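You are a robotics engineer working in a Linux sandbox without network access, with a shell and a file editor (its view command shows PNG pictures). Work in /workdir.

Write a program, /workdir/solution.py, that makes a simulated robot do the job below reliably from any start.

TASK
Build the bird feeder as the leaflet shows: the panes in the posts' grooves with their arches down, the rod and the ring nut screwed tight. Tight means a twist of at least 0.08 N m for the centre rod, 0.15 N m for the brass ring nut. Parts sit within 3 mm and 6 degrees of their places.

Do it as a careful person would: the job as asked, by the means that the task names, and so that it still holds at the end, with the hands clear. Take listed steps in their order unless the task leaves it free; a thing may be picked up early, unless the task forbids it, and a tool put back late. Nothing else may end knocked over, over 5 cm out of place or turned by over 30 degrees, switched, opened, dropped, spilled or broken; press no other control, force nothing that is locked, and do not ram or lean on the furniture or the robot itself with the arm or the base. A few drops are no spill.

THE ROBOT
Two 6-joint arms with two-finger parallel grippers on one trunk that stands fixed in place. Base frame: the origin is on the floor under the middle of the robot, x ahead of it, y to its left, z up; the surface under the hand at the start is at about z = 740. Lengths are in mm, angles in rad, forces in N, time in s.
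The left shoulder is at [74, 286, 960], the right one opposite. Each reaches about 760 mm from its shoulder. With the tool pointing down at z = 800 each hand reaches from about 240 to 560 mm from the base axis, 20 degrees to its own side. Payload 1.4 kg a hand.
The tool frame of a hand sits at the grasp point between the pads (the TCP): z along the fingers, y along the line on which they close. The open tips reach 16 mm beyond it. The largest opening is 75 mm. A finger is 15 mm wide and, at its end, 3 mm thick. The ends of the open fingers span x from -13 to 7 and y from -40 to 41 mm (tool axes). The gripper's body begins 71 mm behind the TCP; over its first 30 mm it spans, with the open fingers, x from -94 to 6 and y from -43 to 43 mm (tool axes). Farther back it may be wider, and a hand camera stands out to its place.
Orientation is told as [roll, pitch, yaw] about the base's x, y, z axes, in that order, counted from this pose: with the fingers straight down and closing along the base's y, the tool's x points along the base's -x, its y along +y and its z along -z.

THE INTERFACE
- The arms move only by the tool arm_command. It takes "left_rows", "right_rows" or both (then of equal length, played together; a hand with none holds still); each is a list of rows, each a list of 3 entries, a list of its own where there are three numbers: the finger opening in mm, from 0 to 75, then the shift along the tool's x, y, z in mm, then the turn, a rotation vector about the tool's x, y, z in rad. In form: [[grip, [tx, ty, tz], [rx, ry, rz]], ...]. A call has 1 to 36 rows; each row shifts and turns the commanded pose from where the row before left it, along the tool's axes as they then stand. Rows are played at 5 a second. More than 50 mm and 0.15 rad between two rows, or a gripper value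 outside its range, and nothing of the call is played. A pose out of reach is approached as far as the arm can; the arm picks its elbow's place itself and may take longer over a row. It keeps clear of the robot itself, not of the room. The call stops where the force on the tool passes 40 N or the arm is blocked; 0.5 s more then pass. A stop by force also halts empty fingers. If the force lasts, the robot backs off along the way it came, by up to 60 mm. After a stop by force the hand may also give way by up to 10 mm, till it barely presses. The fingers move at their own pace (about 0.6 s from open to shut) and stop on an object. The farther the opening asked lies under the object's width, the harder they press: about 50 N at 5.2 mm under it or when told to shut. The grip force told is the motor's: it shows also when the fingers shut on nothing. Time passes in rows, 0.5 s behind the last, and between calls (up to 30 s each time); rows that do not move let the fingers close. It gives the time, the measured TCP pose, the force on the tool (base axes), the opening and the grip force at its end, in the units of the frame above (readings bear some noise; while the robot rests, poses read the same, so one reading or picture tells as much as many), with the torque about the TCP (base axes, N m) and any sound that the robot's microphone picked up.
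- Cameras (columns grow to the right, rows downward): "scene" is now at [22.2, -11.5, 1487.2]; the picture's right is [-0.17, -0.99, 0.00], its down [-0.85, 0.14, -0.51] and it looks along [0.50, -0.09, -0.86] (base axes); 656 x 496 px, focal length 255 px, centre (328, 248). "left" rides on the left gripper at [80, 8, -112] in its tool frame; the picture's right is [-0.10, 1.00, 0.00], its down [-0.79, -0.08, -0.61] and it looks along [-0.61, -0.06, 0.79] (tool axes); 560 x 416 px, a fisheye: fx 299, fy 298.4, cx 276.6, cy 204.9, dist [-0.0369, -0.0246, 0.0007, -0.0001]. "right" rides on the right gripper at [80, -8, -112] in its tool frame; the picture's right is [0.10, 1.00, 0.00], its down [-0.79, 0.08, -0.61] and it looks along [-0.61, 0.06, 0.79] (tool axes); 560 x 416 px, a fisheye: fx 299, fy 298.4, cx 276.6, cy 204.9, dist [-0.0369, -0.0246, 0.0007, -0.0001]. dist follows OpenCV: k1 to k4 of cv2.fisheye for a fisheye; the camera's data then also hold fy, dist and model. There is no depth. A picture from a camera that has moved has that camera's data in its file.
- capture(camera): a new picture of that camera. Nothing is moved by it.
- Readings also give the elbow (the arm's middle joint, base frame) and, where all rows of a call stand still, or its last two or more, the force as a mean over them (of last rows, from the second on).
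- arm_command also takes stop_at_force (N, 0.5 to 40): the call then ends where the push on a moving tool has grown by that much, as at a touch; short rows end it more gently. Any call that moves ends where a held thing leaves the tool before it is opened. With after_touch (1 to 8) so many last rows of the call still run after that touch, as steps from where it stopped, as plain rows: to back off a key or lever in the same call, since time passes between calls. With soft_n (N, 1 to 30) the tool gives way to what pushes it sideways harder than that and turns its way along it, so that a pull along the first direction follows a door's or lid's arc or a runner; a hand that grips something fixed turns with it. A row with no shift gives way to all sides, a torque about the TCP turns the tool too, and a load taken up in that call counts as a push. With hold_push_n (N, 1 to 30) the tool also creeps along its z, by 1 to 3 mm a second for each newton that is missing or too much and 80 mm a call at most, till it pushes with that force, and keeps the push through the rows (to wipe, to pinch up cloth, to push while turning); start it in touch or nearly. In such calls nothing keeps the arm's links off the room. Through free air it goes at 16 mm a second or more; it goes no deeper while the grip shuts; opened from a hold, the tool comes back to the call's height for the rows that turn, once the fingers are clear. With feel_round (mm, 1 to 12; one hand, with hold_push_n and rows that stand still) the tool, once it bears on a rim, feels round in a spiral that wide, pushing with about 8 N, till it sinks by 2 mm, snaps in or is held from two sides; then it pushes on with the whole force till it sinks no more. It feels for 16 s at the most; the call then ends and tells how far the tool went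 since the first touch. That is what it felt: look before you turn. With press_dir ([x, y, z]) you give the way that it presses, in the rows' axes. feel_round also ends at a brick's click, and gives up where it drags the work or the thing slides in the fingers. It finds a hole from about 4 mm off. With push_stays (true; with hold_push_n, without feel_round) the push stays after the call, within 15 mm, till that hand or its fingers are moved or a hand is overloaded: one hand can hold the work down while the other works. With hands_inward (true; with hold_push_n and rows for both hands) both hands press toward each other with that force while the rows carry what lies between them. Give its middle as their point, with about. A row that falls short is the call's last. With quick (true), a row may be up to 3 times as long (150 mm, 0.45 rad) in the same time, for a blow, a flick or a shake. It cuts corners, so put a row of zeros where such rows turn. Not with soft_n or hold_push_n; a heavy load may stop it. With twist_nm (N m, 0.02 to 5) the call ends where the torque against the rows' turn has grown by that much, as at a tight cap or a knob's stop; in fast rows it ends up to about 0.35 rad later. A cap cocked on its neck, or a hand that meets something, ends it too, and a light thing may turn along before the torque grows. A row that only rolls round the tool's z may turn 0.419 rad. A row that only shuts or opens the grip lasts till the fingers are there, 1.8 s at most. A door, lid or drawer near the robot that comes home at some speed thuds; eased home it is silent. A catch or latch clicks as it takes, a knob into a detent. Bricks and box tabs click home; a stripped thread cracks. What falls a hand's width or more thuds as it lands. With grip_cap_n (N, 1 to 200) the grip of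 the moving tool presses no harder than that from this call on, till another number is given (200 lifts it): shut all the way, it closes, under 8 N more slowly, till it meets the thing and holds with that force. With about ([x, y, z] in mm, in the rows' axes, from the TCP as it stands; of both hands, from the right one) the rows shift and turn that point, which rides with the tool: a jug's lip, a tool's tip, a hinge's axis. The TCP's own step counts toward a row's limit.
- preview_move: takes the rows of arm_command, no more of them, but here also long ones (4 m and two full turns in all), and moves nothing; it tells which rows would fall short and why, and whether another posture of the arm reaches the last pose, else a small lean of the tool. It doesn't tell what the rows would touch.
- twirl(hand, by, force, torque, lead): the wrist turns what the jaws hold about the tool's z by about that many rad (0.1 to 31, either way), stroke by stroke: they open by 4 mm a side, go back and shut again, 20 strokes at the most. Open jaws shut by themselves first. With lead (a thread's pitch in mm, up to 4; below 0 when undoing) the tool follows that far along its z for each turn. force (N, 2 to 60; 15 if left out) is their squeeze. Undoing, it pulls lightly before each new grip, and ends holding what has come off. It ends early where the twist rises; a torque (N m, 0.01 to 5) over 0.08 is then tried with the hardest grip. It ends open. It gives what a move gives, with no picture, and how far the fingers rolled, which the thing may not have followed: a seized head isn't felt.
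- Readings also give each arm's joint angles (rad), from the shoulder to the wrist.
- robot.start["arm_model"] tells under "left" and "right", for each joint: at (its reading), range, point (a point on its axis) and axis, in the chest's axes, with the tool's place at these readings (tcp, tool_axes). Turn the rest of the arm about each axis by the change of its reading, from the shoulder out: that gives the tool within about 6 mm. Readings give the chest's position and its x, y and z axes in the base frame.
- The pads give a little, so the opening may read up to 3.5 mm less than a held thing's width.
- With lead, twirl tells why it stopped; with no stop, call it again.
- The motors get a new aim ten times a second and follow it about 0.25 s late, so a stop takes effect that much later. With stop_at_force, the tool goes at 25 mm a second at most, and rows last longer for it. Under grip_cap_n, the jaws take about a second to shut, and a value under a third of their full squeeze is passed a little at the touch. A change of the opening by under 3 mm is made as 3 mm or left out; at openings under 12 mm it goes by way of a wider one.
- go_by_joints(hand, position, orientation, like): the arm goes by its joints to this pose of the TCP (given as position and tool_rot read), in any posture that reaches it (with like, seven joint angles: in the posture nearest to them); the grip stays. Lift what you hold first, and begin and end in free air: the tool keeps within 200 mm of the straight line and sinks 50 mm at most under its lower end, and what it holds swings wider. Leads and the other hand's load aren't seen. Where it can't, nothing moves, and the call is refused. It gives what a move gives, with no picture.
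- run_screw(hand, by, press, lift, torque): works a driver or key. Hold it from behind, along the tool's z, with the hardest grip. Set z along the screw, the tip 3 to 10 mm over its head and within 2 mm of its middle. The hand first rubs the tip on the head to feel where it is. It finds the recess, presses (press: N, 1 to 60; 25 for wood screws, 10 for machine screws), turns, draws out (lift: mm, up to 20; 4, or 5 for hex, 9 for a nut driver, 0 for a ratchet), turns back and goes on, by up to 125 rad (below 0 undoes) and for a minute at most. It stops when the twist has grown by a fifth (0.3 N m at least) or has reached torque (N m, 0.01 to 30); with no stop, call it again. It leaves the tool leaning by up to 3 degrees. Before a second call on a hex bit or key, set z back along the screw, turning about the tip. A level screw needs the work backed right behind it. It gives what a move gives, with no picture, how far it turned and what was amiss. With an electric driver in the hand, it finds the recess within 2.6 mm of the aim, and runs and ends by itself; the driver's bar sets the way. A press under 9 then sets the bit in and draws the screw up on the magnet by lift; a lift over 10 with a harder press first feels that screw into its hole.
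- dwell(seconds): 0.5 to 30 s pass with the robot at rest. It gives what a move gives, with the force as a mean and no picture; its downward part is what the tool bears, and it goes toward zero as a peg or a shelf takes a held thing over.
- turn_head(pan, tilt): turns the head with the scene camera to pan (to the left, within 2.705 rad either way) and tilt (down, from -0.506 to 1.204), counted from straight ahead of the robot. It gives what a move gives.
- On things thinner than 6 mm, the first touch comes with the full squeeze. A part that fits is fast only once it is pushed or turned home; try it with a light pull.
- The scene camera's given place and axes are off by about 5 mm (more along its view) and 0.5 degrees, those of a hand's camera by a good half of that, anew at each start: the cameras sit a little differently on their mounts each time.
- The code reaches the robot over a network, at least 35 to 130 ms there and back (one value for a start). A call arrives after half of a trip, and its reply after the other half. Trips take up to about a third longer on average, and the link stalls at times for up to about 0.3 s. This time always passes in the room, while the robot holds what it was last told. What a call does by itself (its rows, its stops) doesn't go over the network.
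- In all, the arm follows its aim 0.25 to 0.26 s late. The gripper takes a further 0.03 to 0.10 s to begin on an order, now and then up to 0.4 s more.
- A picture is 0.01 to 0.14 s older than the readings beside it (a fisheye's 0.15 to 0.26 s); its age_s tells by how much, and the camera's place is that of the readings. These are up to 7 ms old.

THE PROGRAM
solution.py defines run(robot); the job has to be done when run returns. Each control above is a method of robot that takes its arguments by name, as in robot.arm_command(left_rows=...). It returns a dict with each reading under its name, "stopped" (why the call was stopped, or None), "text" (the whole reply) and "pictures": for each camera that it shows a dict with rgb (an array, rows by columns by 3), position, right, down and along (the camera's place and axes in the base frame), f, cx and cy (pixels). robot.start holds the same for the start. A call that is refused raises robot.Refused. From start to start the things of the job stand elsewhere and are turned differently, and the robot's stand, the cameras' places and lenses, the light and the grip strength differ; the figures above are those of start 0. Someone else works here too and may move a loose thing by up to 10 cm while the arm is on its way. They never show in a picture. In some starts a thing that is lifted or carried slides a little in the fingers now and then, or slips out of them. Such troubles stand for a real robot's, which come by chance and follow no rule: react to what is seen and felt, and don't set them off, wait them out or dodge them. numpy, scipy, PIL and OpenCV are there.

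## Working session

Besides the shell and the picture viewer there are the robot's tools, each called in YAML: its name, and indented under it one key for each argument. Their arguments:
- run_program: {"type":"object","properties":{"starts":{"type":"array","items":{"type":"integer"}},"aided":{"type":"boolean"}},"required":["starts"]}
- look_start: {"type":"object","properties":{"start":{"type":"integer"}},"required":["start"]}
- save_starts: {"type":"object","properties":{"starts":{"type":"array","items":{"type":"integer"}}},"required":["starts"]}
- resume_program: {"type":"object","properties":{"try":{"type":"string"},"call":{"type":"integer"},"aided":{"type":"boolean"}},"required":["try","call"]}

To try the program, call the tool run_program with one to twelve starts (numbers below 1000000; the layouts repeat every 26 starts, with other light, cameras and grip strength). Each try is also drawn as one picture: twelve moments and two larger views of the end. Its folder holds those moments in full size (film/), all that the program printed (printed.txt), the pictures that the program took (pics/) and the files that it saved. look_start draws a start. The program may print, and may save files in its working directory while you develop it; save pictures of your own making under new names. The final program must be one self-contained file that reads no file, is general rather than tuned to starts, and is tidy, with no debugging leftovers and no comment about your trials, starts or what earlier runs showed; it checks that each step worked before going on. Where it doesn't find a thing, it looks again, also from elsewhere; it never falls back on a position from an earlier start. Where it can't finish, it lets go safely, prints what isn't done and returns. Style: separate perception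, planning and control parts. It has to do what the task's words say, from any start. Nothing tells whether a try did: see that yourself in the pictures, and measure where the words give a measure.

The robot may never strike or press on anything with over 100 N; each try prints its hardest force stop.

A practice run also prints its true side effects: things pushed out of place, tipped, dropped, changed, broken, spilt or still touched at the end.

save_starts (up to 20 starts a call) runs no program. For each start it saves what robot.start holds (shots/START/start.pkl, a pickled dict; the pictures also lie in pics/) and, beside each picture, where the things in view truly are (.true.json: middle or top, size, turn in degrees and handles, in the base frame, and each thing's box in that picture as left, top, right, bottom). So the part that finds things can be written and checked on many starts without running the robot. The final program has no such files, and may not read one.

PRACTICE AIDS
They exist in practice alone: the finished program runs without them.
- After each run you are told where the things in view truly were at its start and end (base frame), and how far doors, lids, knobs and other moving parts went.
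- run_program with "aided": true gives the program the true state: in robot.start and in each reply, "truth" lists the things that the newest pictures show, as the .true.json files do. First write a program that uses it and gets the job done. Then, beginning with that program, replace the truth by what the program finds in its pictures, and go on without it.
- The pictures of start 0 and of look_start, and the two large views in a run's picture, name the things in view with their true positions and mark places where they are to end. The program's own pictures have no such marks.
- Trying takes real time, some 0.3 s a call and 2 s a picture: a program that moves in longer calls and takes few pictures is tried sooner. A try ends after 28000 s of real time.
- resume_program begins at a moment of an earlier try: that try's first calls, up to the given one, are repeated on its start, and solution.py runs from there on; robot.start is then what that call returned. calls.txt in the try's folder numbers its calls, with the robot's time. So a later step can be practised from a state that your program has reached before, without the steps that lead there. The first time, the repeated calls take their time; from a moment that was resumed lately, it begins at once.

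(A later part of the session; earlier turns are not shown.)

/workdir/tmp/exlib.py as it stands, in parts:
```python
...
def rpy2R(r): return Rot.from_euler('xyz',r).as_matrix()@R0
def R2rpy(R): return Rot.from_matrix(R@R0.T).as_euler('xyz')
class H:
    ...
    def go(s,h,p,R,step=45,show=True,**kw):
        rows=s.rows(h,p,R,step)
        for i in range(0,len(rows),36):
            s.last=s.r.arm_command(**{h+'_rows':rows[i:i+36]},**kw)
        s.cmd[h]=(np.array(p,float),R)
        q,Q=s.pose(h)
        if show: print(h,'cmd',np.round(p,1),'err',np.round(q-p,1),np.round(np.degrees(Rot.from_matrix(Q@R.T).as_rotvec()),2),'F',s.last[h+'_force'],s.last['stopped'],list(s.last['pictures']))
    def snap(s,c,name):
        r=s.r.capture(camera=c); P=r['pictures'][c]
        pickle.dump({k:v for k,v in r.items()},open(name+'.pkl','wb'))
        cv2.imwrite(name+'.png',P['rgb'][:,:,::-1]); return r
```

```bash
cd /workdir/runs/003_start1; ls -R . | head -60; cut -c1-400 printed.txt; cat calls.txt | cut -c1-300
```

```text
.:
calls.txt
film
film.png
l0.pkl
l0.png
l1.pkl
l1.png
l2.pkl
l2.png
l3.pkl
l3.png
pics
printed.txt
s0.pkl
s0.png
solution.py

./film:
00_0s.png
01_0s.png
02_4s.png
03_4s.png
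04_4s.png
05_4s.png
06_9s.png
07_9s.png
08_9s.png
09_9s.png
10_9s.png
11_9s.png

./pics:
000_left.json
000_left.png
000_right.json
000_right.png
000_scene.json
000_scene.png
004_scene.json
004_scene.png
006_left.json
006_left.png
008_left.json
008_left.png
010_left.json
010_left.png
013_left.json
013_left.png
dict_keys(['stopped', 'text', 'time', 'left_position', 'left_tool_rot', 'left_force', 'left_moment', 'left_finger_gap', 'left_grip_force', 'left_joint angles', 'left_elbow', 'right_position', 'right_tool_rot', 'right_force', 'right_moment', 'right_finger_gap', 'right_grip_force', 'right_joint angles', 'right_elbow', 'chest position', 'chest axes', 'head pan, tilt', 'truth', 'pictures', 'arm_model'
[{'name': 'feeder base', 'centre': [413.0, 183.0, 759.0], 'size': [240.0, 180.0, 39.0], 'yaw': 0.0, 'tilt': 0, 'foot_top_z': [740.0, 779.0]}, {'name': 'seed cone', 'centre': [665.0, -224.0, 759.0], 'size': [62.0, 62.0, 38.0], 'yaw': -14.0, 'tilt': 0, 'foot_top_z': [740.0, 778.0]}, {'name': 'grooved post', 'centre': [416.0, -166.0, 806.0], 'size': [16.0, 16.0, 120.0], 'yaw': 90.0, 'tilt': 0, 'foot_
['Refused', 'start']
left cmd [ 300  420 1050] err [  0.3 -31.2 -17.5] [ 0.41 -0.42 -3.21] F [-1.4, 0.0, -0.7] None []
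time: 1.6
left_position: [300.3, 388.8, 1032.5]
left_tool_rot: [0.005, -0.009, 0.244]
left_force: [-1.4, 0.0, -0.7]
left_moment: [0.02, -0.02, 0.01]
left_finger_gap: 74.9
left_grip_force: 0.1
left_joint angles: [-0.335, 0.117, 0.0, 1.491, 1.524, 1.574, -0.091]
left_elbow: [107.9, 317.0, 1222.0]
left hand out of reach, approached as far as the arm can: row 5 (row 5: joint 4 at its end (1 is at the shoulder); short by 36.0 mm and 0.052 rad)
right_position: [296.7, -408.4, 964.7]
right_tool_rot: [-0.012, -0.002, 0.0]
right_force: [-0.2, -0.1, -0.1]
right_moment: [-0.01, -0.01, 0.0]
right_finger_gap: 74.9
right_grip_force: 0.1
right_joint angles: [-0.363, 0.105, 0.0, 1.775, 1.255, 1.581, -0.363]
right_elbow: [104.8, -317.1, 1223.0]
left joints allow a turn about the tool's z of: [2.094, -2.269]
chest position: [0.2, -0.1, 959.9]
chest axes: [[1.0, 0.0, 0.0], [0.0, 1.0, 0.0], [0.0, 0.0, 1.0]]
head pan, tilt: [0.084, 0.997]
right cmd [ 300 -520 1050] err [ -2.2  33.5 -25.3] [-0.33 -0.15  5.27] F [-1.4, 0.0, -1.2] None []
time: 3.9
left_position: [300.4, 388.8, 1032.5]
left_tool_rot: [0.005, -0.009, 0.244]
left_force: [-1.7, -0.3, -0.9]
left_moment: [0.05, 0.01, -0.01]
left_finger_gap: 74.9
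left_grip_force: 0.0
left_joint angles: [-0.335, 0.117, 0.0, 1.491, 1.524, 1.574, -0.091]
left_elbow: [107.9, 317.0, 1222.0]
right_position: [297.4, -487.4, 1024.4]
right_tool_rot: [-0.005, -0.005, -0.211]
right_force: [-1.3, 0.3, -1.7]
right_moment: [-0.01, 0.0, -0.01]
right_finger_gap: 74.9
right_grip_force: 0.0
right_joint angles: [-0.611, 0.284, 0.0, 1.319, 1.531, 1.574, -0.4]
right_elbow: [136.9, -354.1, 1213.0]
chest position: [0.2, -0.1, 959.9]
chest axes: [[1.0, 0.0, 0.0], [0.0, 1.0, 0.0], [0.0, 0.0, 1.0]]
head pan, tilt: [0.099, 0.901] dict_keys([])
taken dict_keys(['stopped', 'text', 'taken', 'truth', 'pictures'])
[{'name': 'feeder base', 'centre': [413.0, 183.0, 759.0], 'size': [240.0, 180.0, 39.0], 'yaw': 0.0, 'tilt': 0, 'foot_top_z': [740.0, 779.0]}, {'name': 'seed cone', 'centre': [665.0, -224.0, 759.0], 'size': [62.0, 62.0, 38.0], 'yaw': -14.0, 'tilt': 0, 'foot_top_z': [740.0, 778.0]}, {'name': 'grooved post', 'centre': [416.0, -166.0, 806.0], 'size': [16.0, 16.0, 120.0], 'yaw': 90.0, 'tilt': 0, 'foot_
left cmd [ 500  330 1000] err [ -5.9 -42.5 -14.9] [-0.01 -0.34 -2.98] F [-5.3, 0.0, -2.0] None []
left cmd [600 330 960] err [ -5.4 -47.  -13.5] [ 0.16 -0.35 -3.22] F [5.3, 0.3, 1.6] None []
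left cmd [600 420 960] err [  0.4 -47.8 -14.2] [ 0.36 -0.64 -3.26] F [-5.0, -0.7, -1.2] None []
left cmd [600 240 960] err [-10.8 -46.7 -13.4] [ 0.06 -0.63 -3.53] F [-6.8, 1.4, -2.0] None []
time: 9.4
left_position: [589.2, 193.3, 946.6]
left_tool_rot: [0.002, -0.761, -0.063]
left_force: [-6.8, 1.4, -2.0]
left_moment: [-0.02, -0.04, -0.08]
left_finger_gap: 74.9
left_grip_force: 0.0
left_joint angles: [0.225, 0.548, 0.0, 1.398, 0.442, 1.684, 0.119]
left_elbow: [214.1, 265.1, 1185.0]
right_position: [297.5, -487.4, 1024.5]
right_tool_rot: [-0.005, -0.005, -0.211]
right_force: [-0.8, 1.1, 0.1]
right_moment: [0.0, 0.01, 0.01]
right_finger_gap: 74.9
right_grip_force: 0.0
right_joint angles: [-0.609, 0.284, 0.0, 1.319, 1.531, 1.574, -0.4]
right_elbow: [136.9, -354.1, 1213.0]
left joints allow a turn about the tool's z of: [2.094, -1.92]
chest position: [0.2, -0.1, 959.9]
chest axes: [[1.0, 0.0, 0.0], [0.0, 1.0, 0.0], [0.0, 0.0, 1.0]]
head pan, tilt: [0.099, 0.901]
1 1.6 s arm_command
2 2.8 s arm_command
3 3.9 s turn_head
4 4.0 s capture
5 5.6 s arm_command
6 5.6 s capture
7 6.8 s arm_command
8 6.9 s capture
9 7.9 s arm_command
10 8.0 s capture
11 9.4 s arm_command
12 9.4 s capture
```

```bash
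cd /workdir/runs/003_start1; python3 -c "
import cv2,numpy as np
ims=[cv2.imread(f'l{i}.png')[::-1,::-1] for i in range(4)]
cv2.imwrite('/workdir/tmp/a.png',np.vstack([np.hstack(ims[:2]),np.hstack(ims[2:])]))
cv2.imwrite('/workdir/tmp/b.png',cv2.resize(cv2.imread('s0.png')[60:380],None,fx=2.3,fy=2.3,interpolation=cv2.INTER_CUBIC))
"
```

```text
(no output)
```

View /workdir/tmp/a.png

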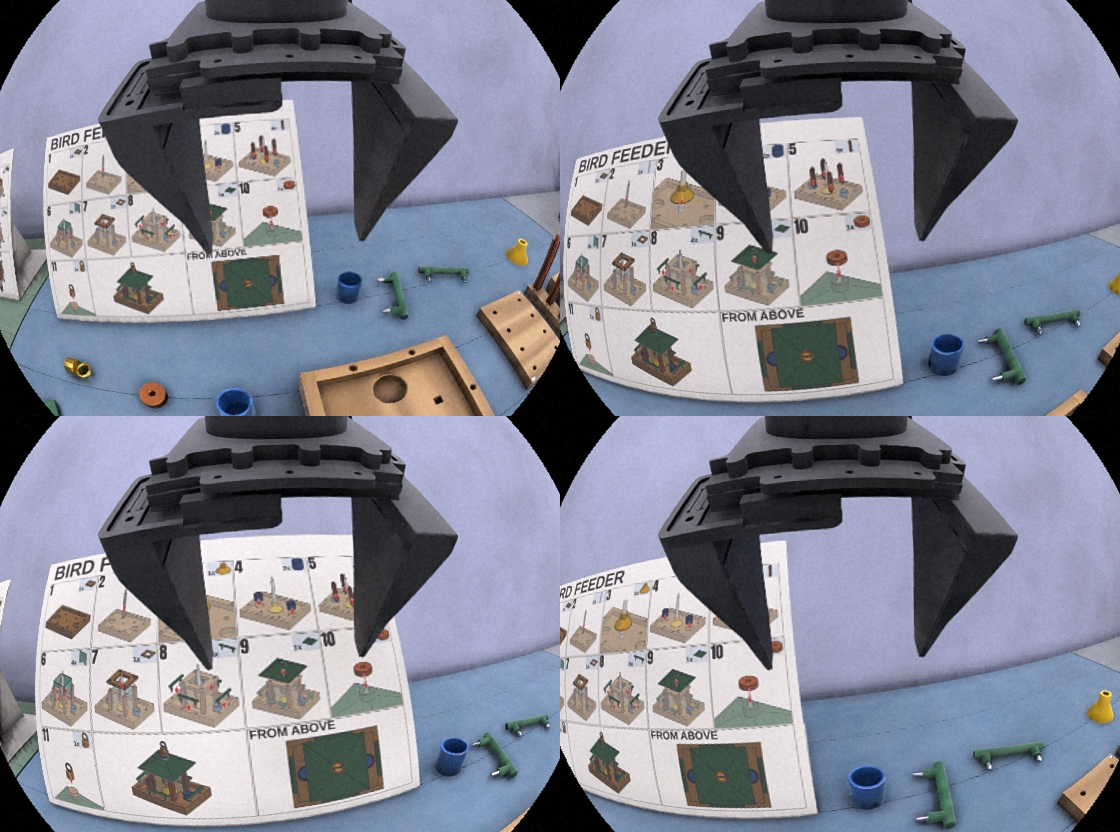

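View /workdir/tmp/b.png

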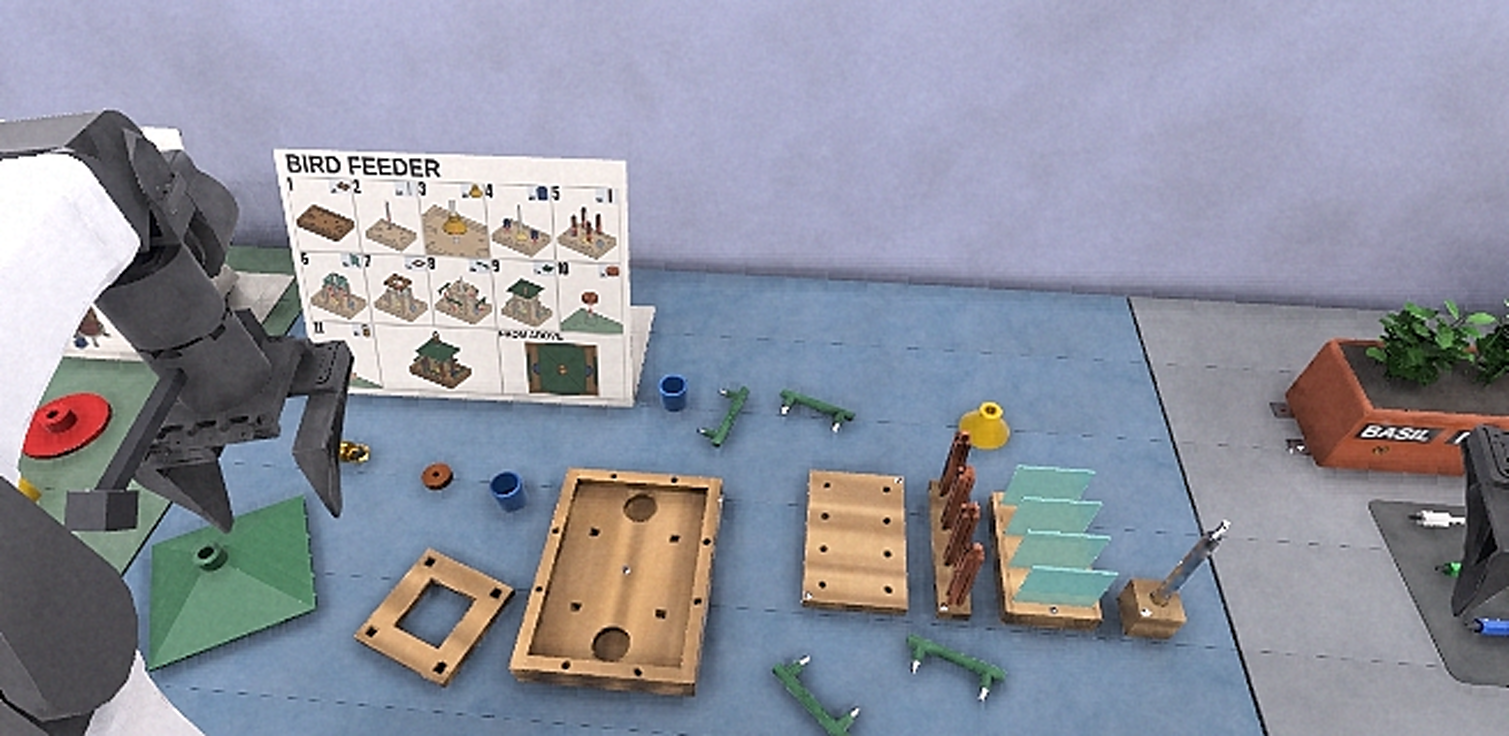

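```bash
cd /workdir; cat > tmp/cam.py <<'E'
import numpy as np, cv2, pickle, json
def load(name):
    if name.endswith('.pkl'):
        r=pickle.load(open(name,'rb')); return list(r['pictures'].values())[0]
    P=json.load(open(name[:-4]+'.json')); P={k:(np.array(v) if isinstance(v,list) else v) for k,v in P.items()}
    P['rgb']=cv2.imread(name)[:,:,::-1]; return P
def axes(P): return np.stack([P['right'],P['down'],P['along']],1)
def proj(P,X):
    c=(np.asarray(X,float)-P['position'])@axes(P)
    if P.get('model')=='fisheye':
        r=np.hypot(c[...,0],c[...,1])+1e-9; t=np.arctan2(r,c[...,2]); k=P['dist']
        d=t*(1+k[0]*t**2+k[1]*t**4+k[2]*t**6+k[3]*t**8)
        return np.stack([P['f']*d*c[...,0]/r+P['cx'],P['fy']*d*c[...,1]/r+P['cy']],-1)
    return np.stack([P['f']*c[...,0]/c[...,2]+P['cx'],P['f']*c[...,1]/c[...,2]+P['cy']],-1)
def ray(P,uv):
    uv=np.asarray(uv,float); x=(uv[...,0]-P['cx'])/P['f']; y=(uv[...,1]-P['cy'])/P.get('fy',P['f'])
    if P.get('model')=='fisheye':
        d=np.hypot(x,y)+1e-12; t=d.copy(); k=P['dist']
        for _ in range(12): t=d/(1+k[0]*t**2+k[1]*t**4+k[2]*t**6+k[3]*t**8)
        c=np.stack([np.sin(t)*x/d,np.sin(t)*y/d,np.cos(t)],-1)
    else:
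        c=np.stack([x,y,np.ones_like(x)],-1); c/=np.linalg.norm(c,axis=-1,keepdims=True)
    return c@axes(P).T
def onz(P,uv,z):
    r=ray(P,uv); return P['position']+r*((z-P['position'][2])/r[...,2])[...,None]
def plane_img(P,o,ex,ey,w,h,res):
    u,v=np.meshgrid(np.arange(int(w/res))*res-w/2,np.arange(int(h/res))*res-h/2)
    X=np.array(o)+u[...,None]*np.array(ex)+v[...,None]*np.array(ey)
    m=proj(P,X).astype(np.float32)
    return cv2.remap(np.ascontiguousarray(P['rgb'][:,:,::-1]),m[...,0],m[...,1],cv2.INTER_CUBIC)
E
cd tmp; python3 -c "
from cam import *
P=load('../runs/003_start1/s0.pkl')
for n,u,v,z in [('leaf br',632,405,742),('leaf bl',352,393,742),('nut',354,452,750),('washer',437,476,748),('cup',507,484,774),('roof',209,552,790),('rodblock',1156,598,780),('block',857,535,760)]:
    print(n,onz(P,[u/2.3,v/2.3+60],z).round())
for z in (950,1000,1050): print(onz(P,[[272,130],[119.6,125]],z).round())
"
```

```text
leaf br [657. 230. 742.]
leaf bl [641. 600. 742.]
nut [543. 550. 750.]
washer [519. 438. 748.]
cup [500. 339. 774.]
roof [374. 617. 790.]
rodblock [ 424. -365.  780.]
block [480. -62. 760.]
[[885. 257. 950.]
 [866. 713. 950.]]
[[ 807.  235. 1000.]
 [ 790.  649. 1000.]]
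[[ 729.  212. 1050.]
 [ 714.  584. 1050.]]
```

```bash
cd /workdir; cat >> tmp/exlib.py <<'E'
class Kin:
    def __init__(s,start,h):
        m=start['arm_model'][h]; k=[i for i,r in enumerate(m['range']) if r[1]>r[0]]; s.k=k
        c=np.array(start['chest position'],float)
        s.at=np.array(m['at'])[k]; s.rng=np.array(m['range'])[k]; s.pt=np.array(m['point'])[k]+c
        s.ax=np.array(m['axis'])[k]; s.ax/=np.linalg.norm(s.ax,axis=1)[:,None]
        s.tcp=np.array(m['tcp'])+c; s.R=Rot.from_matrix(np.array(m['tool_axes']).T).as_matrix()
    def fk(s,q):
        R=np.eye(3);t=np.zeros(3);P=[];A=[]
        for i in range(6):
            P.append(R@s.pt[i]+t);A.append(R@s.ax[i])
            Ri=cv2.Rodrigues(s.ax[i]*(q[i]-s.at[i]))[0]; t=t+R@(s.pt[i]-Ri@s.pt[i]); R=R@Ri
        p=R@s.tcp+t; P=np.array(P);A=np.array(A)
        return p,R@s.R,np.vstack([np.cross(A,p-P).T,A.T]),P
    def ik(s,p,R,q0=None):
        q=(s.at if q0 is None else q0).copy()
        for it in range(80):
            pp,RR,J,_=s.fk(q); e=np.r_[p-pp,200*Rot.from_matrix(R@RR.T).as_rotvec()]; J[3:]*=200
            if np.linalg.norm(e)<0.05: break
            d=np.linalg.solve(J.T@J+25*np.eye(6),J.T@e); d*=min(1,0.4/abs(d).max())
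            q=np.clip(q+d,s.rng[:,0],s.rng[:,1])
        return q,np.linalg.norm(e)
E
cd tmp; python3 -c "
from exlib import *
st=pickle.load(open('../shots/1/start.pkl','rb'))
K=Kin(st,'left')
print(K.fk(np.array([0.225, 0.548, 1.398, 0.442, 1.684, 0.119]))[0],R2rpy(K.fk(np.array([0.225, 0.548, 1.398, 0.442, 1.684, 0.119]))[1]))
print(K.fk(np.array([-0.335, 0.117, 1.491, 1.524, 1.574, -0.091]))[0])
print(np.linalg.norm(np.diff(K.pt,axis=0),axis=1))
for tilt in (0,0.3,0.6,0.9,1.2,1.5):
  print('tilt',tilt)
  for z in (750,800,850,900,950,1000,1050,1100):
    ok=[r for r in range(50,800,10) if K.ik(np.array([60+r,300,z]),rpy2R([0,-tilt,0]))[1]<1]
    print('  ',z,(min(ok),max(ok)) if ok else None,end='')
  print()
"
```

```text
[589.39943106 192.70515394 946.43360535] [ 0.00076495 -0.76053273 -0.06141587]
[ 300.81774741  388.44978485 1032.20330265]
[ 45.53954326 263.99594694 252.26107508  83.85398023  52.926175  ]
tilt 0
   750 (60, 490)   800 (50, 480)   850 (50, 470)   900 (50, 450)   950 (50, 410)   1000 (100, 350)   1050 None   1100 None
tilt 0.3
   750 (130, 560)   800 (70, 560)   850 (50, 540)   900 (50, 530)   950 (50, 510)   1000 (60, 470)   1050 (110, 420)   1100 (230, 310)
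tilt 0.6
   750 (210, 630)   800 (180, 630)   850 (90, 620)   900 (60, 610)   950 (50, 590)   1000 (50, 560)   1050 (70, 530)   1100 (110, 480)
tilt 0.9
   750 (270, 690)   800 (270, 690)   850 (230, 690)   900 (150, 680)   950 (110, 660)   1000 (50, 640)   1050 (50, 620)   1100 (50, 580)
tilt 1.2
   750 (410, 730)   800 (360, 740)   850 (320, 740)   900 (280, 740)   950 (200, 730)   1000 (160, 710)   1050 (110, 690)   1100 (50, 670)
tilt 1.5
   750 (560, 750)   800 (530, 760)   850 (490, 770)   900 (400, 770)   950 (330, 770)   1000 (230, 760)   1050 (210, 750)   1100 (160, 730)
```

```bash
cd /workdir; cat tmp/exlib.py > solution.py; cat >> solution.py <<'E'
CAM={'left':np.array([80,8,-112.]),'right':np.array([80,-8,-112.])}
def look(h,K,hand,name,T,yaw,tilt,dist,off=0.25):
    """camera at dist from T; T is off rad from the tool z towards the camera axis"""
    R=rpy2R([0,-tilt,yaw]); d=R@np.array([-np.sin(off),0,np.cos(off)])
    p=np.array(T)-dist*d-R@CAM[hand]
    e=K[hand].ik(p,R)[1]
    if e>1: print(name,'unreachable',e,p); return
    h.go(hand,p,R); h.snap(hand,name)
def run(robot):
    h=H(robot); K={a:Kin(robot.start,a) for a in ('left','right')}
    h.go('left',[450,350,980],rpy2R([0,-0.7,0.0]))
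    for i,(y,z) in enumerate([(540,960),(420,960),(290,960),(290,880),(420,880),(540,880),(540,800),(420,800)]):
        x=650+(z-742)*0.28
        look(h,K,'left',f'leaf{i}',[x,y,z],0,0.95 if z>850 else 0.7,185,0.2)
    h.go('left',[450,450,900],rpy2R([0,-0.3,0.3]))
    look(h,K,'left','nut0',[543,550,750],0.4,0.4,160)
    look(h,K,'left','nut1',[543,550,750],-0.8,0.3,160)
    look(h,K,'left','nut2',[543,550,750],1.4,0.3,160)
    look(h,K,'left','washer',[519,438,748],0.2,0.3,160)
    look(h,K,'left','cup',[500,339,760],0,0.3,180)
    h.go('left',[400,450,900],rpy2R([0,-0.3,0.3]))
    look(h,K,'left','roof0',[374,617,770],0.8,0.0,240,0.1)
    look(h,K,'left','roof1',[374,617,770],0.8,0.9,240,0.1)
    look(h,K,'left','frame0',[354,378,750],0.2,0.0,200,0.1)
    look(h,K,'left','frame1',[354,378,750],0.2,0.6,200,0.1)
    look(h,K,'left','base0',[413,183,760],0,0.0,280,0.1)
    look(h,K,'left','base1',[413,183,760],0,0.0,180,0.2)
    look(h,K,'left','base2',[413,183,760],-0.8,0.7,240,0.1)
    h.go('left',[300,350,950],rpy2R([0,0,0.0]))
    h.go('right',[300,-300,950],rpy2R([0,-0.3,0.0]))
    look(h,K,'right','rod0',[424,-365,860],0,0.9,240,0.2)
    look(h,K,'right','rod1',[424,-365,930],0,0.6,170,0.2)
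    look(h,K,'right','pane0',[414,-264,800],0,0.8,200,0.2)
    look(h,K,'right','post0',[416,-166,820],0.3,0.8,200,0.2)
    h.go('right',[350,-200,930],rpy2R([0,-0.3,0.0]))
    look(h,K,'right','post1',[416,-166,866],0.0,0.0,160,0.1)
    look(h,K,'right','pane1',[454,-264,842],0.0,0.0,170,0.1)
    look(h,K,'right','pane2',[454,-264,842],1.3,0.3,180,0.2)
    h.go('right',[330,-120,930],rpy2R([0,0,0.5]))
    look(h,K,'right','perch0',[305,-29,745],0.7,0.0,170,0.15)
    look(h,K,'right','perch1',[305,-29,745],0.7,0.7,170,0.15)
    h.go('right',[330,-120,950],rpy2R([0,-0.3,0.5]))
    h.go('right',[560,-240,950],rpy2R([0,-0.7,0]))
    look(h,K,'right','cone',[665,-224,760],0,0.5,240,0.2)
E
```

```text
(no output)
```

run_program:
  starts: [1]

```text
start 1: the program ran to its end; ended at 53 s after 57 calls; force stops 0; side effects: none; picture: runs/004_start1/film.png
truly, at the start (base frame, mm): feeder base middle [413.0, 183.0, 759.0], turned 0.0 degrees; seed cone middle [665.0, -224.0, 759.0], turned -14.0 degrees; grooved post middle [416.0, -166.0, 806.0], turned 90.0 degrees; feeder pane middle [414.0, -264.0, 793.0], turned -90.0 degrees; green perch middle [305.0, -29.0, 745.0], turned -133.0 degrees; grooved post middle [462.0, -166.0, 806.0], turned 90.0 degrees; feeder pane middle [454.0, -264.0, 793.0], turned -90.0 degrees; green perch middle [671.0, -7.0, 745.0], turned 70.0 degrees; grooved post middle [508.0, -166.0, 806.0], turned 90.0 degrees; feeder pane middle [494.0, -264.0, 793.0], turned -90.0 degrees; green perch middle [657.0, 110.0, 745.0], turned -16.0 degrees; grooved post middle [554.0, -166.0, 806.0], turned 90.0 degrees; feeder pane middle [534.0, -264.0, 793.0], turned -90.0 degrees; green perch middle [344.0, -161.0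, 745.0], turned 71.0 degrees; top frame middle [354.0, 378.0, 746.0], turned 70.0 degrees; blue water cup middle [676.0, 174.0, 757.0], turned -79.0 degrees
truly, at the end (base frame, mm): feeder base middle [413.0, 183.0, 759.0], turned 0.0 degrees; seed cone middle [665.0, -224.0, 759.0], turned -14.0 degrees; grooved post middle [416.0, -166.0, 806.0], turned 90.0 degrees; feeder pane middle [414.0, -264.0, 793.0], turned -90.0 degrees; green perch middle [305.0, -29.0, 745.0], turned -133.0 degrees; grooved post middle [462.0, -166.0, 806.0], turned 90.0 degrees; feeder pane middle [454.0, -264.0, 793.0], turned -90.0 degrees; green perch middle [671.0, -7.0, 745.0], turned 70.0 degrees; grooved post middle [508.0, -166.0, 806.0], turned 90.0 degrees; feeder pane middle [494.0, -264.0, 793.0], turned -90.0 degrees; green perch middle [657.0, 110.0, 745.0], turned -16.0 degrees; grooved post middle [554.0, -166.0, 806.0], turned 90.0 degrees; feeder pane middle [534.0, -264.0, 793.0], turned -90.0 degrees; green perch middle [344.0, -161.0, 745.0], turned 71.0 degrees; top frame middle [354.0, 378.0, 746.0], turned 70.0 degrees; blue water cup middle [676.0, 174.0, 757.0], turned -79.0 degrees
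5328]
left cmd [546.  435.3 801. ] err [ 0.  -1.7 -3.2] [0.03 0.41 0.09] F [6.5, 1.9, -1.1] None []
left cmd [515.4 331.  830.1] err [-0.7 -0.1 -2.5] [-0.11  0.46 -0.03] F [2.5, 0.9, -0.2] None []
left cmd [400 450 900] err [ 0.5  0.6 -1.5] [0.18 0.17 0.3 ] F [1.8, 0.5, -1.1] None []
roof0 unreachable 37.01252471000264 [418.78227879 651.62696732 896.80099967]
left cmd [334.8 565.2 892.7] err [ 1.6 -0.8 -1.5] [-0.07  0.17 -0.25] F [1.0, -0.6, -0.1] None []
left cmd [414.4 382.1 837. ] err [-0.5  1.1  0.4] [ 0.19 -0.08  0.34] F [-4.3, -2.2, -0.7] None []
left cmd [356.  370.2 855.7] err [ 1.3 -0.2 -0.9] [0.08 0.31 0.1 ] F [2.4, 0.0, 0.3] None []
left cmd [465.  175.  926.6] err [-1.   1.5 -1.9] [ 0.11  0.06 -0.17] F [-8.1, 2.8, -2.6] None []
left cmd [457.2 175.  824.4] err [2.8 1.  3.3] [-0.   -0.52 -0.11] F [1.8, -0.4, 0.7] None []
left cmd [380.2 205.3 893.1] err [ 0.1  0.1 -1.1] [0.1  0.22 0.16] F [3.3, -1.2, -0.1] None []
left cmd [300 350 950] err [-1.7 -1.  -0.4] [-0.23  0.12 -0.29] F [-2.1, 0.1, -1.0] None []
right cmd [ 300 -300  950] err [-0.9 -0.4 -0.3] [ 0.38 -0.11  0.23] F [2.3, -0.5, 0.0] None []
right cmd [ 347.6 -357.   961.9] err [0.8 0.1 0.1] [-0.07  0.06 -0.2 ] F [2.7, 0.3, 1.4] None []
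right cmd [ 431.3 -357.  1001.2] err [-1.2 -0.2  0.6] [-0.09 -0.23  0.11] F [-3.5, 0.3, -1.8] None []
right cmd [ 381.8 -256.   887.4] err [ 2.1 -0.6  0.4] [-0.16 -0.11  0.12] F [0.4, -0.1, 1.5] None []
right cmd [ 382.9 -167.9  907.4] err [-1.  -1.4 -0.5] [ 0.05 -0.16 -0.29] F [-1.0, -1.0, -1.9] None []
right cmd [ 350 -200  930] err [-1.6  0.1 -0.3] [ 0.   -0.11  0.11] F [-3.4, -1.3, -2.0] None []
right cmd [ 480.  -158.   913.2] err [-1.5  0.4 -0.5] [-0.11 -0.11  0.11] F [-7.4, -1.4, -2.0] None []
pane1 unreachable 28.613340406916542 [ 517.02831917 -256.          899.1507081 ]
right cmd [ 452.5 -239.5  916.6] err [ 0.3  1.3 -1.6] [-0.11  0.26  0.07] F [-3.2, 1.2, -0.9] None []
right cmd [ 330 -120  930] err [-0.6 -0.1  1.8] [ 0.11 -0.2   0.06] F [-3.1, -2.5, -1.9] None []
right cmd [341.6  12.3 801.1] err [-1.3 -1.6  1.1] [ 0.2  -0.06  0.  ] F [-2.8, -2.7, 1.1] None []
right cmd [304.1 -19.3 823.1] err [ 0.1  0.3 -0.4] [-0.05  0.33 -0.08] F [1.5, 1.9, -1.0] None []
right cmd [ 330 -120  950] err [-1.   0.   0.7] [ 0.16 -0.3  -0.  ] F [-3.1, -0.7, -1.0] None []
right cmd [ 560 -240  950] err [-1.9  0.1 -1.2] [0.09 0.11 0.47] F [-5.2, -0.8, -1.2] None []
right cmd [ 634.3 -216.   883.6] err [-3.  -2.2 -1.5] [-0.1   0.17 -0.05] F [-9.3, -1.3, -0.9] None []
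```

```bash
cd /workdir; cat > tmp/mont.py <<'E'
import sys,cv2,numpy as np
def mont(files,out,cols=3,crop=None,scale=1,flip=True):
    ims=[]
    for f in files:
        im=cv2.imread(f)
        if im is None: continue
        if flip: im=im[::-1,::-1]
        if crop: im=im[crop[1]:crop[3],crop[0]:crop[2]]
        im=cv2.resize(im,None,fx=scale,fy=scale,interpolation=cv2.INTER_CUBIC)
        cv2.putText(im,f.split('/')[-1][:-4],(4,14),0,0.5,(0,0,255),1); ims.append(im)
    while len(ims)%cols: ims.append(np.zeros_like(ims[0]))
    cv2.imwrite(out,np.vstack([np.hstack(ims[i:i+cols]) for i in range(0,len(ims),cols)]))
E
head -12 runs/004_start1/printed.txt; cd tmp; python3 -c "
from mont import *
d='../runs/004_start1/'
mont([d+f'leaf{i}.png' for i in range(6)],'a.png',3,(130,90,430,416),1.8)
"
```

```text
left cmd [450 350 980] err [ 0.3 -0.1  1.7] [ 0.09 -0.11  0.19] F [-1.9, -0.4, -0.2] None []
leaf0 unreachable 29.1051041056422 [ 679.81585475  532.         1035.49491093]
left cmd [ 679.8  412.  1035.5] err [ 3.  -0.5 11.6] [ 0.61 -1.78 -0.02] F [-0.6, -1.6, 0.6] None []
left cmd [ 679.8  282.  1035.5] err [ 0.5 -0.9  1.6] [-0.07  0.   -0.21] F [2.1, -0.6, 0.1] None []
left cmd [657.4 282.  955.5] err [ 1.3 -0.5  1.9] [-0.07 -0.06 -0.27] F [4.2, -0.9, 0.2] None []
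left cmd [657.4 412.  955.5] err [-0.7 -0.2  3.5] [ 0.07 -0.29  0.21] F [-2.7, -0.4, -0.6] None []
left cmd [657.4 532.  955.5] err [-1.7  0.7  3.4] [ 0.23 -0.29  0.21] F [-6.3, -2.4, -1.0] None []
leaf6 unreachable 34.59142391702961 [654.66427767 532.         880.87293413]
left cmd [654.7 412.  880.9] err [0.7 0.6 3.1] [ 0.17 -0.29 -0.14] F [-8.0, -2.1, -0.8] None []
left cmd [450 450 900] err [ 0.6 -2.1 -1.5] [-0.21 -0.06 -0.47] F [5.8, 2.8, 1.0] None []
left cmd [565.  550.6 805.4] err [ 2.9 -2.8 -0.8] [ 0.21 -0.22 -0.36] F [-8.3, -4.3, -1.1] None []
nut1 unreachable 5.671270304291393 [555.30252872 525.85024848 803.04785328][ WARN:0@0.019] global loadsave.cpp:275 findDecoder imread_('../runs/004_start1/leaf0.png'): can't open/read file: check file path/integrity
```

View /workdir/tmp/a.png

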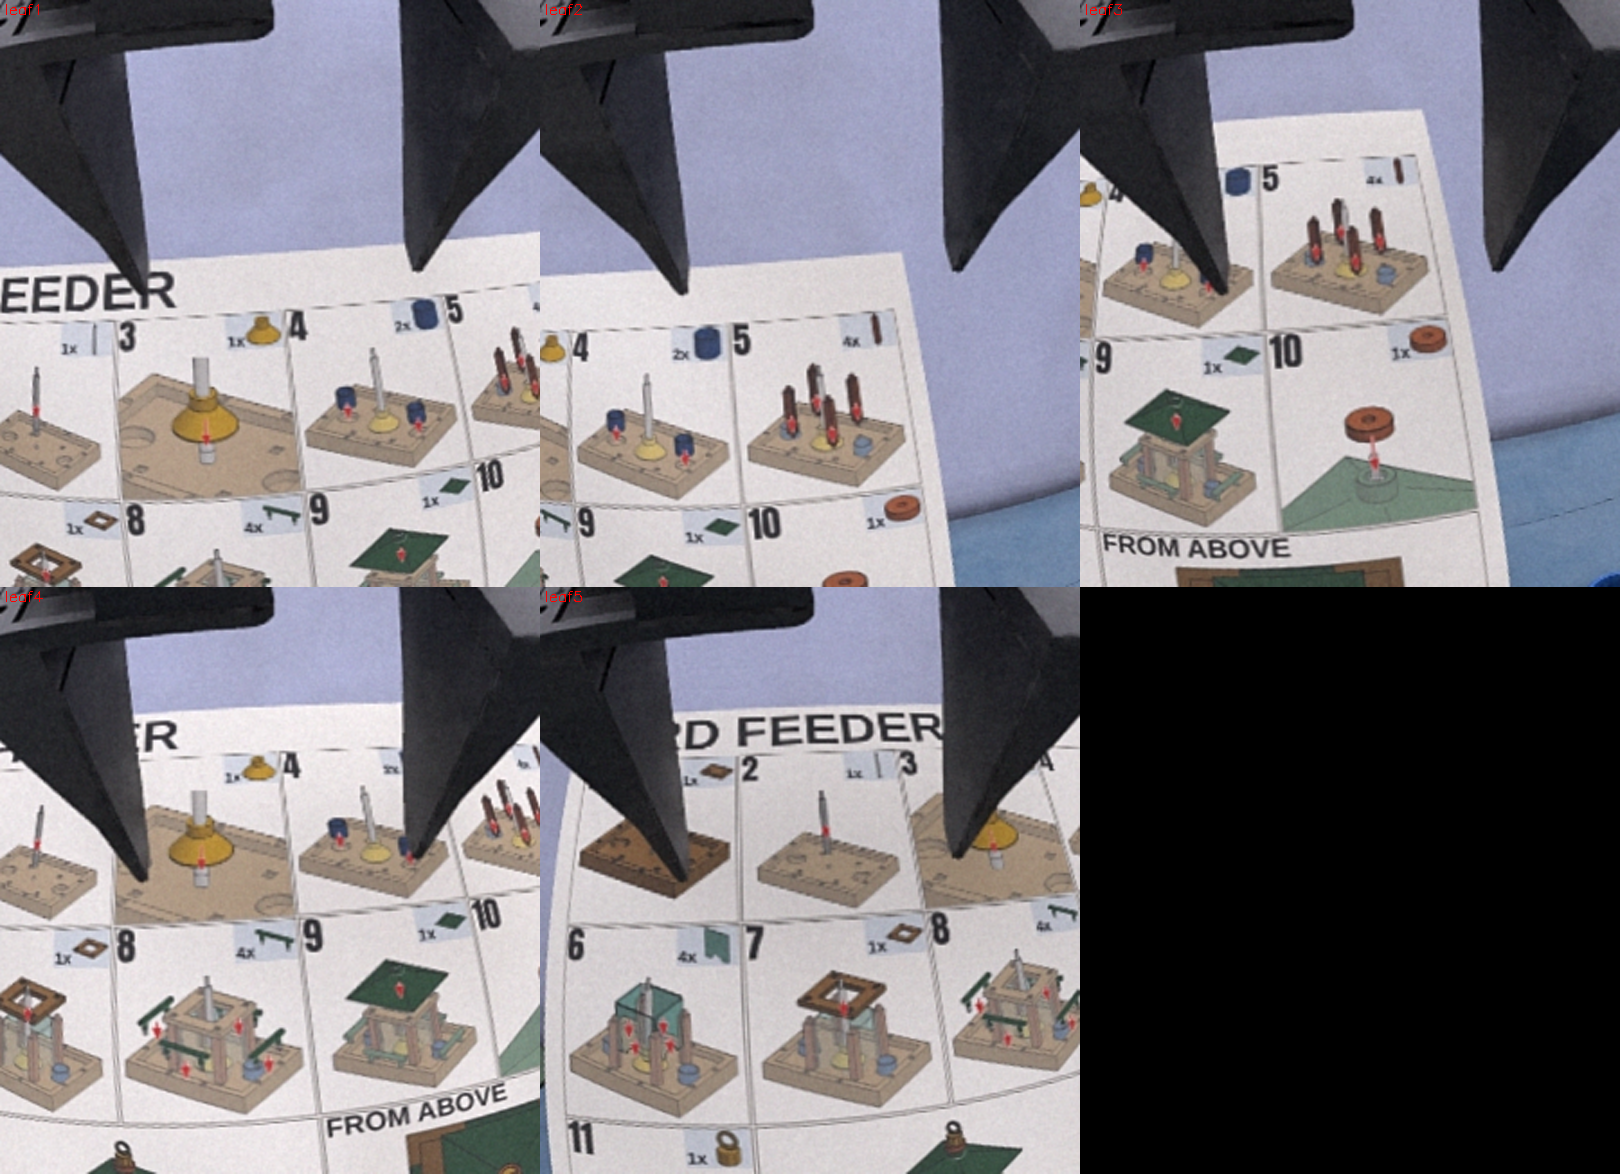

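```bash
cd /workdir/tmp; python3 -c "
from mont import *
d='../runs/004_start1/'
mont([d+f'{n}.png' for n in 'leaf7 nut0 nut2 washer cup roof1'.split()],'a.png',3,(130,130,430,416),1.8)
mont([d+f'{n}.png' for n in 'frame0 frame1 base0 base1 base2'.split()],'b.png',3,(80,90,480,416),1.35)
mont([d+f'{n}.png' for n in 'rod0 rod1 pane0 post0 post1 pane2'.split()],'c.png',3,(130,90,430,416),1.8)
mont([d+f'{n}.png' for n in 'perch0 perch1 cone'.split()],'d.png',3,(130,160,430,416),1.8)
"
```

```text
[ WARN:0@0.032] global loadsave.cpp:275 findDecoder imread_('../runs/004_start1/nut2.png'): can't open/read file: check file path/integrity
```

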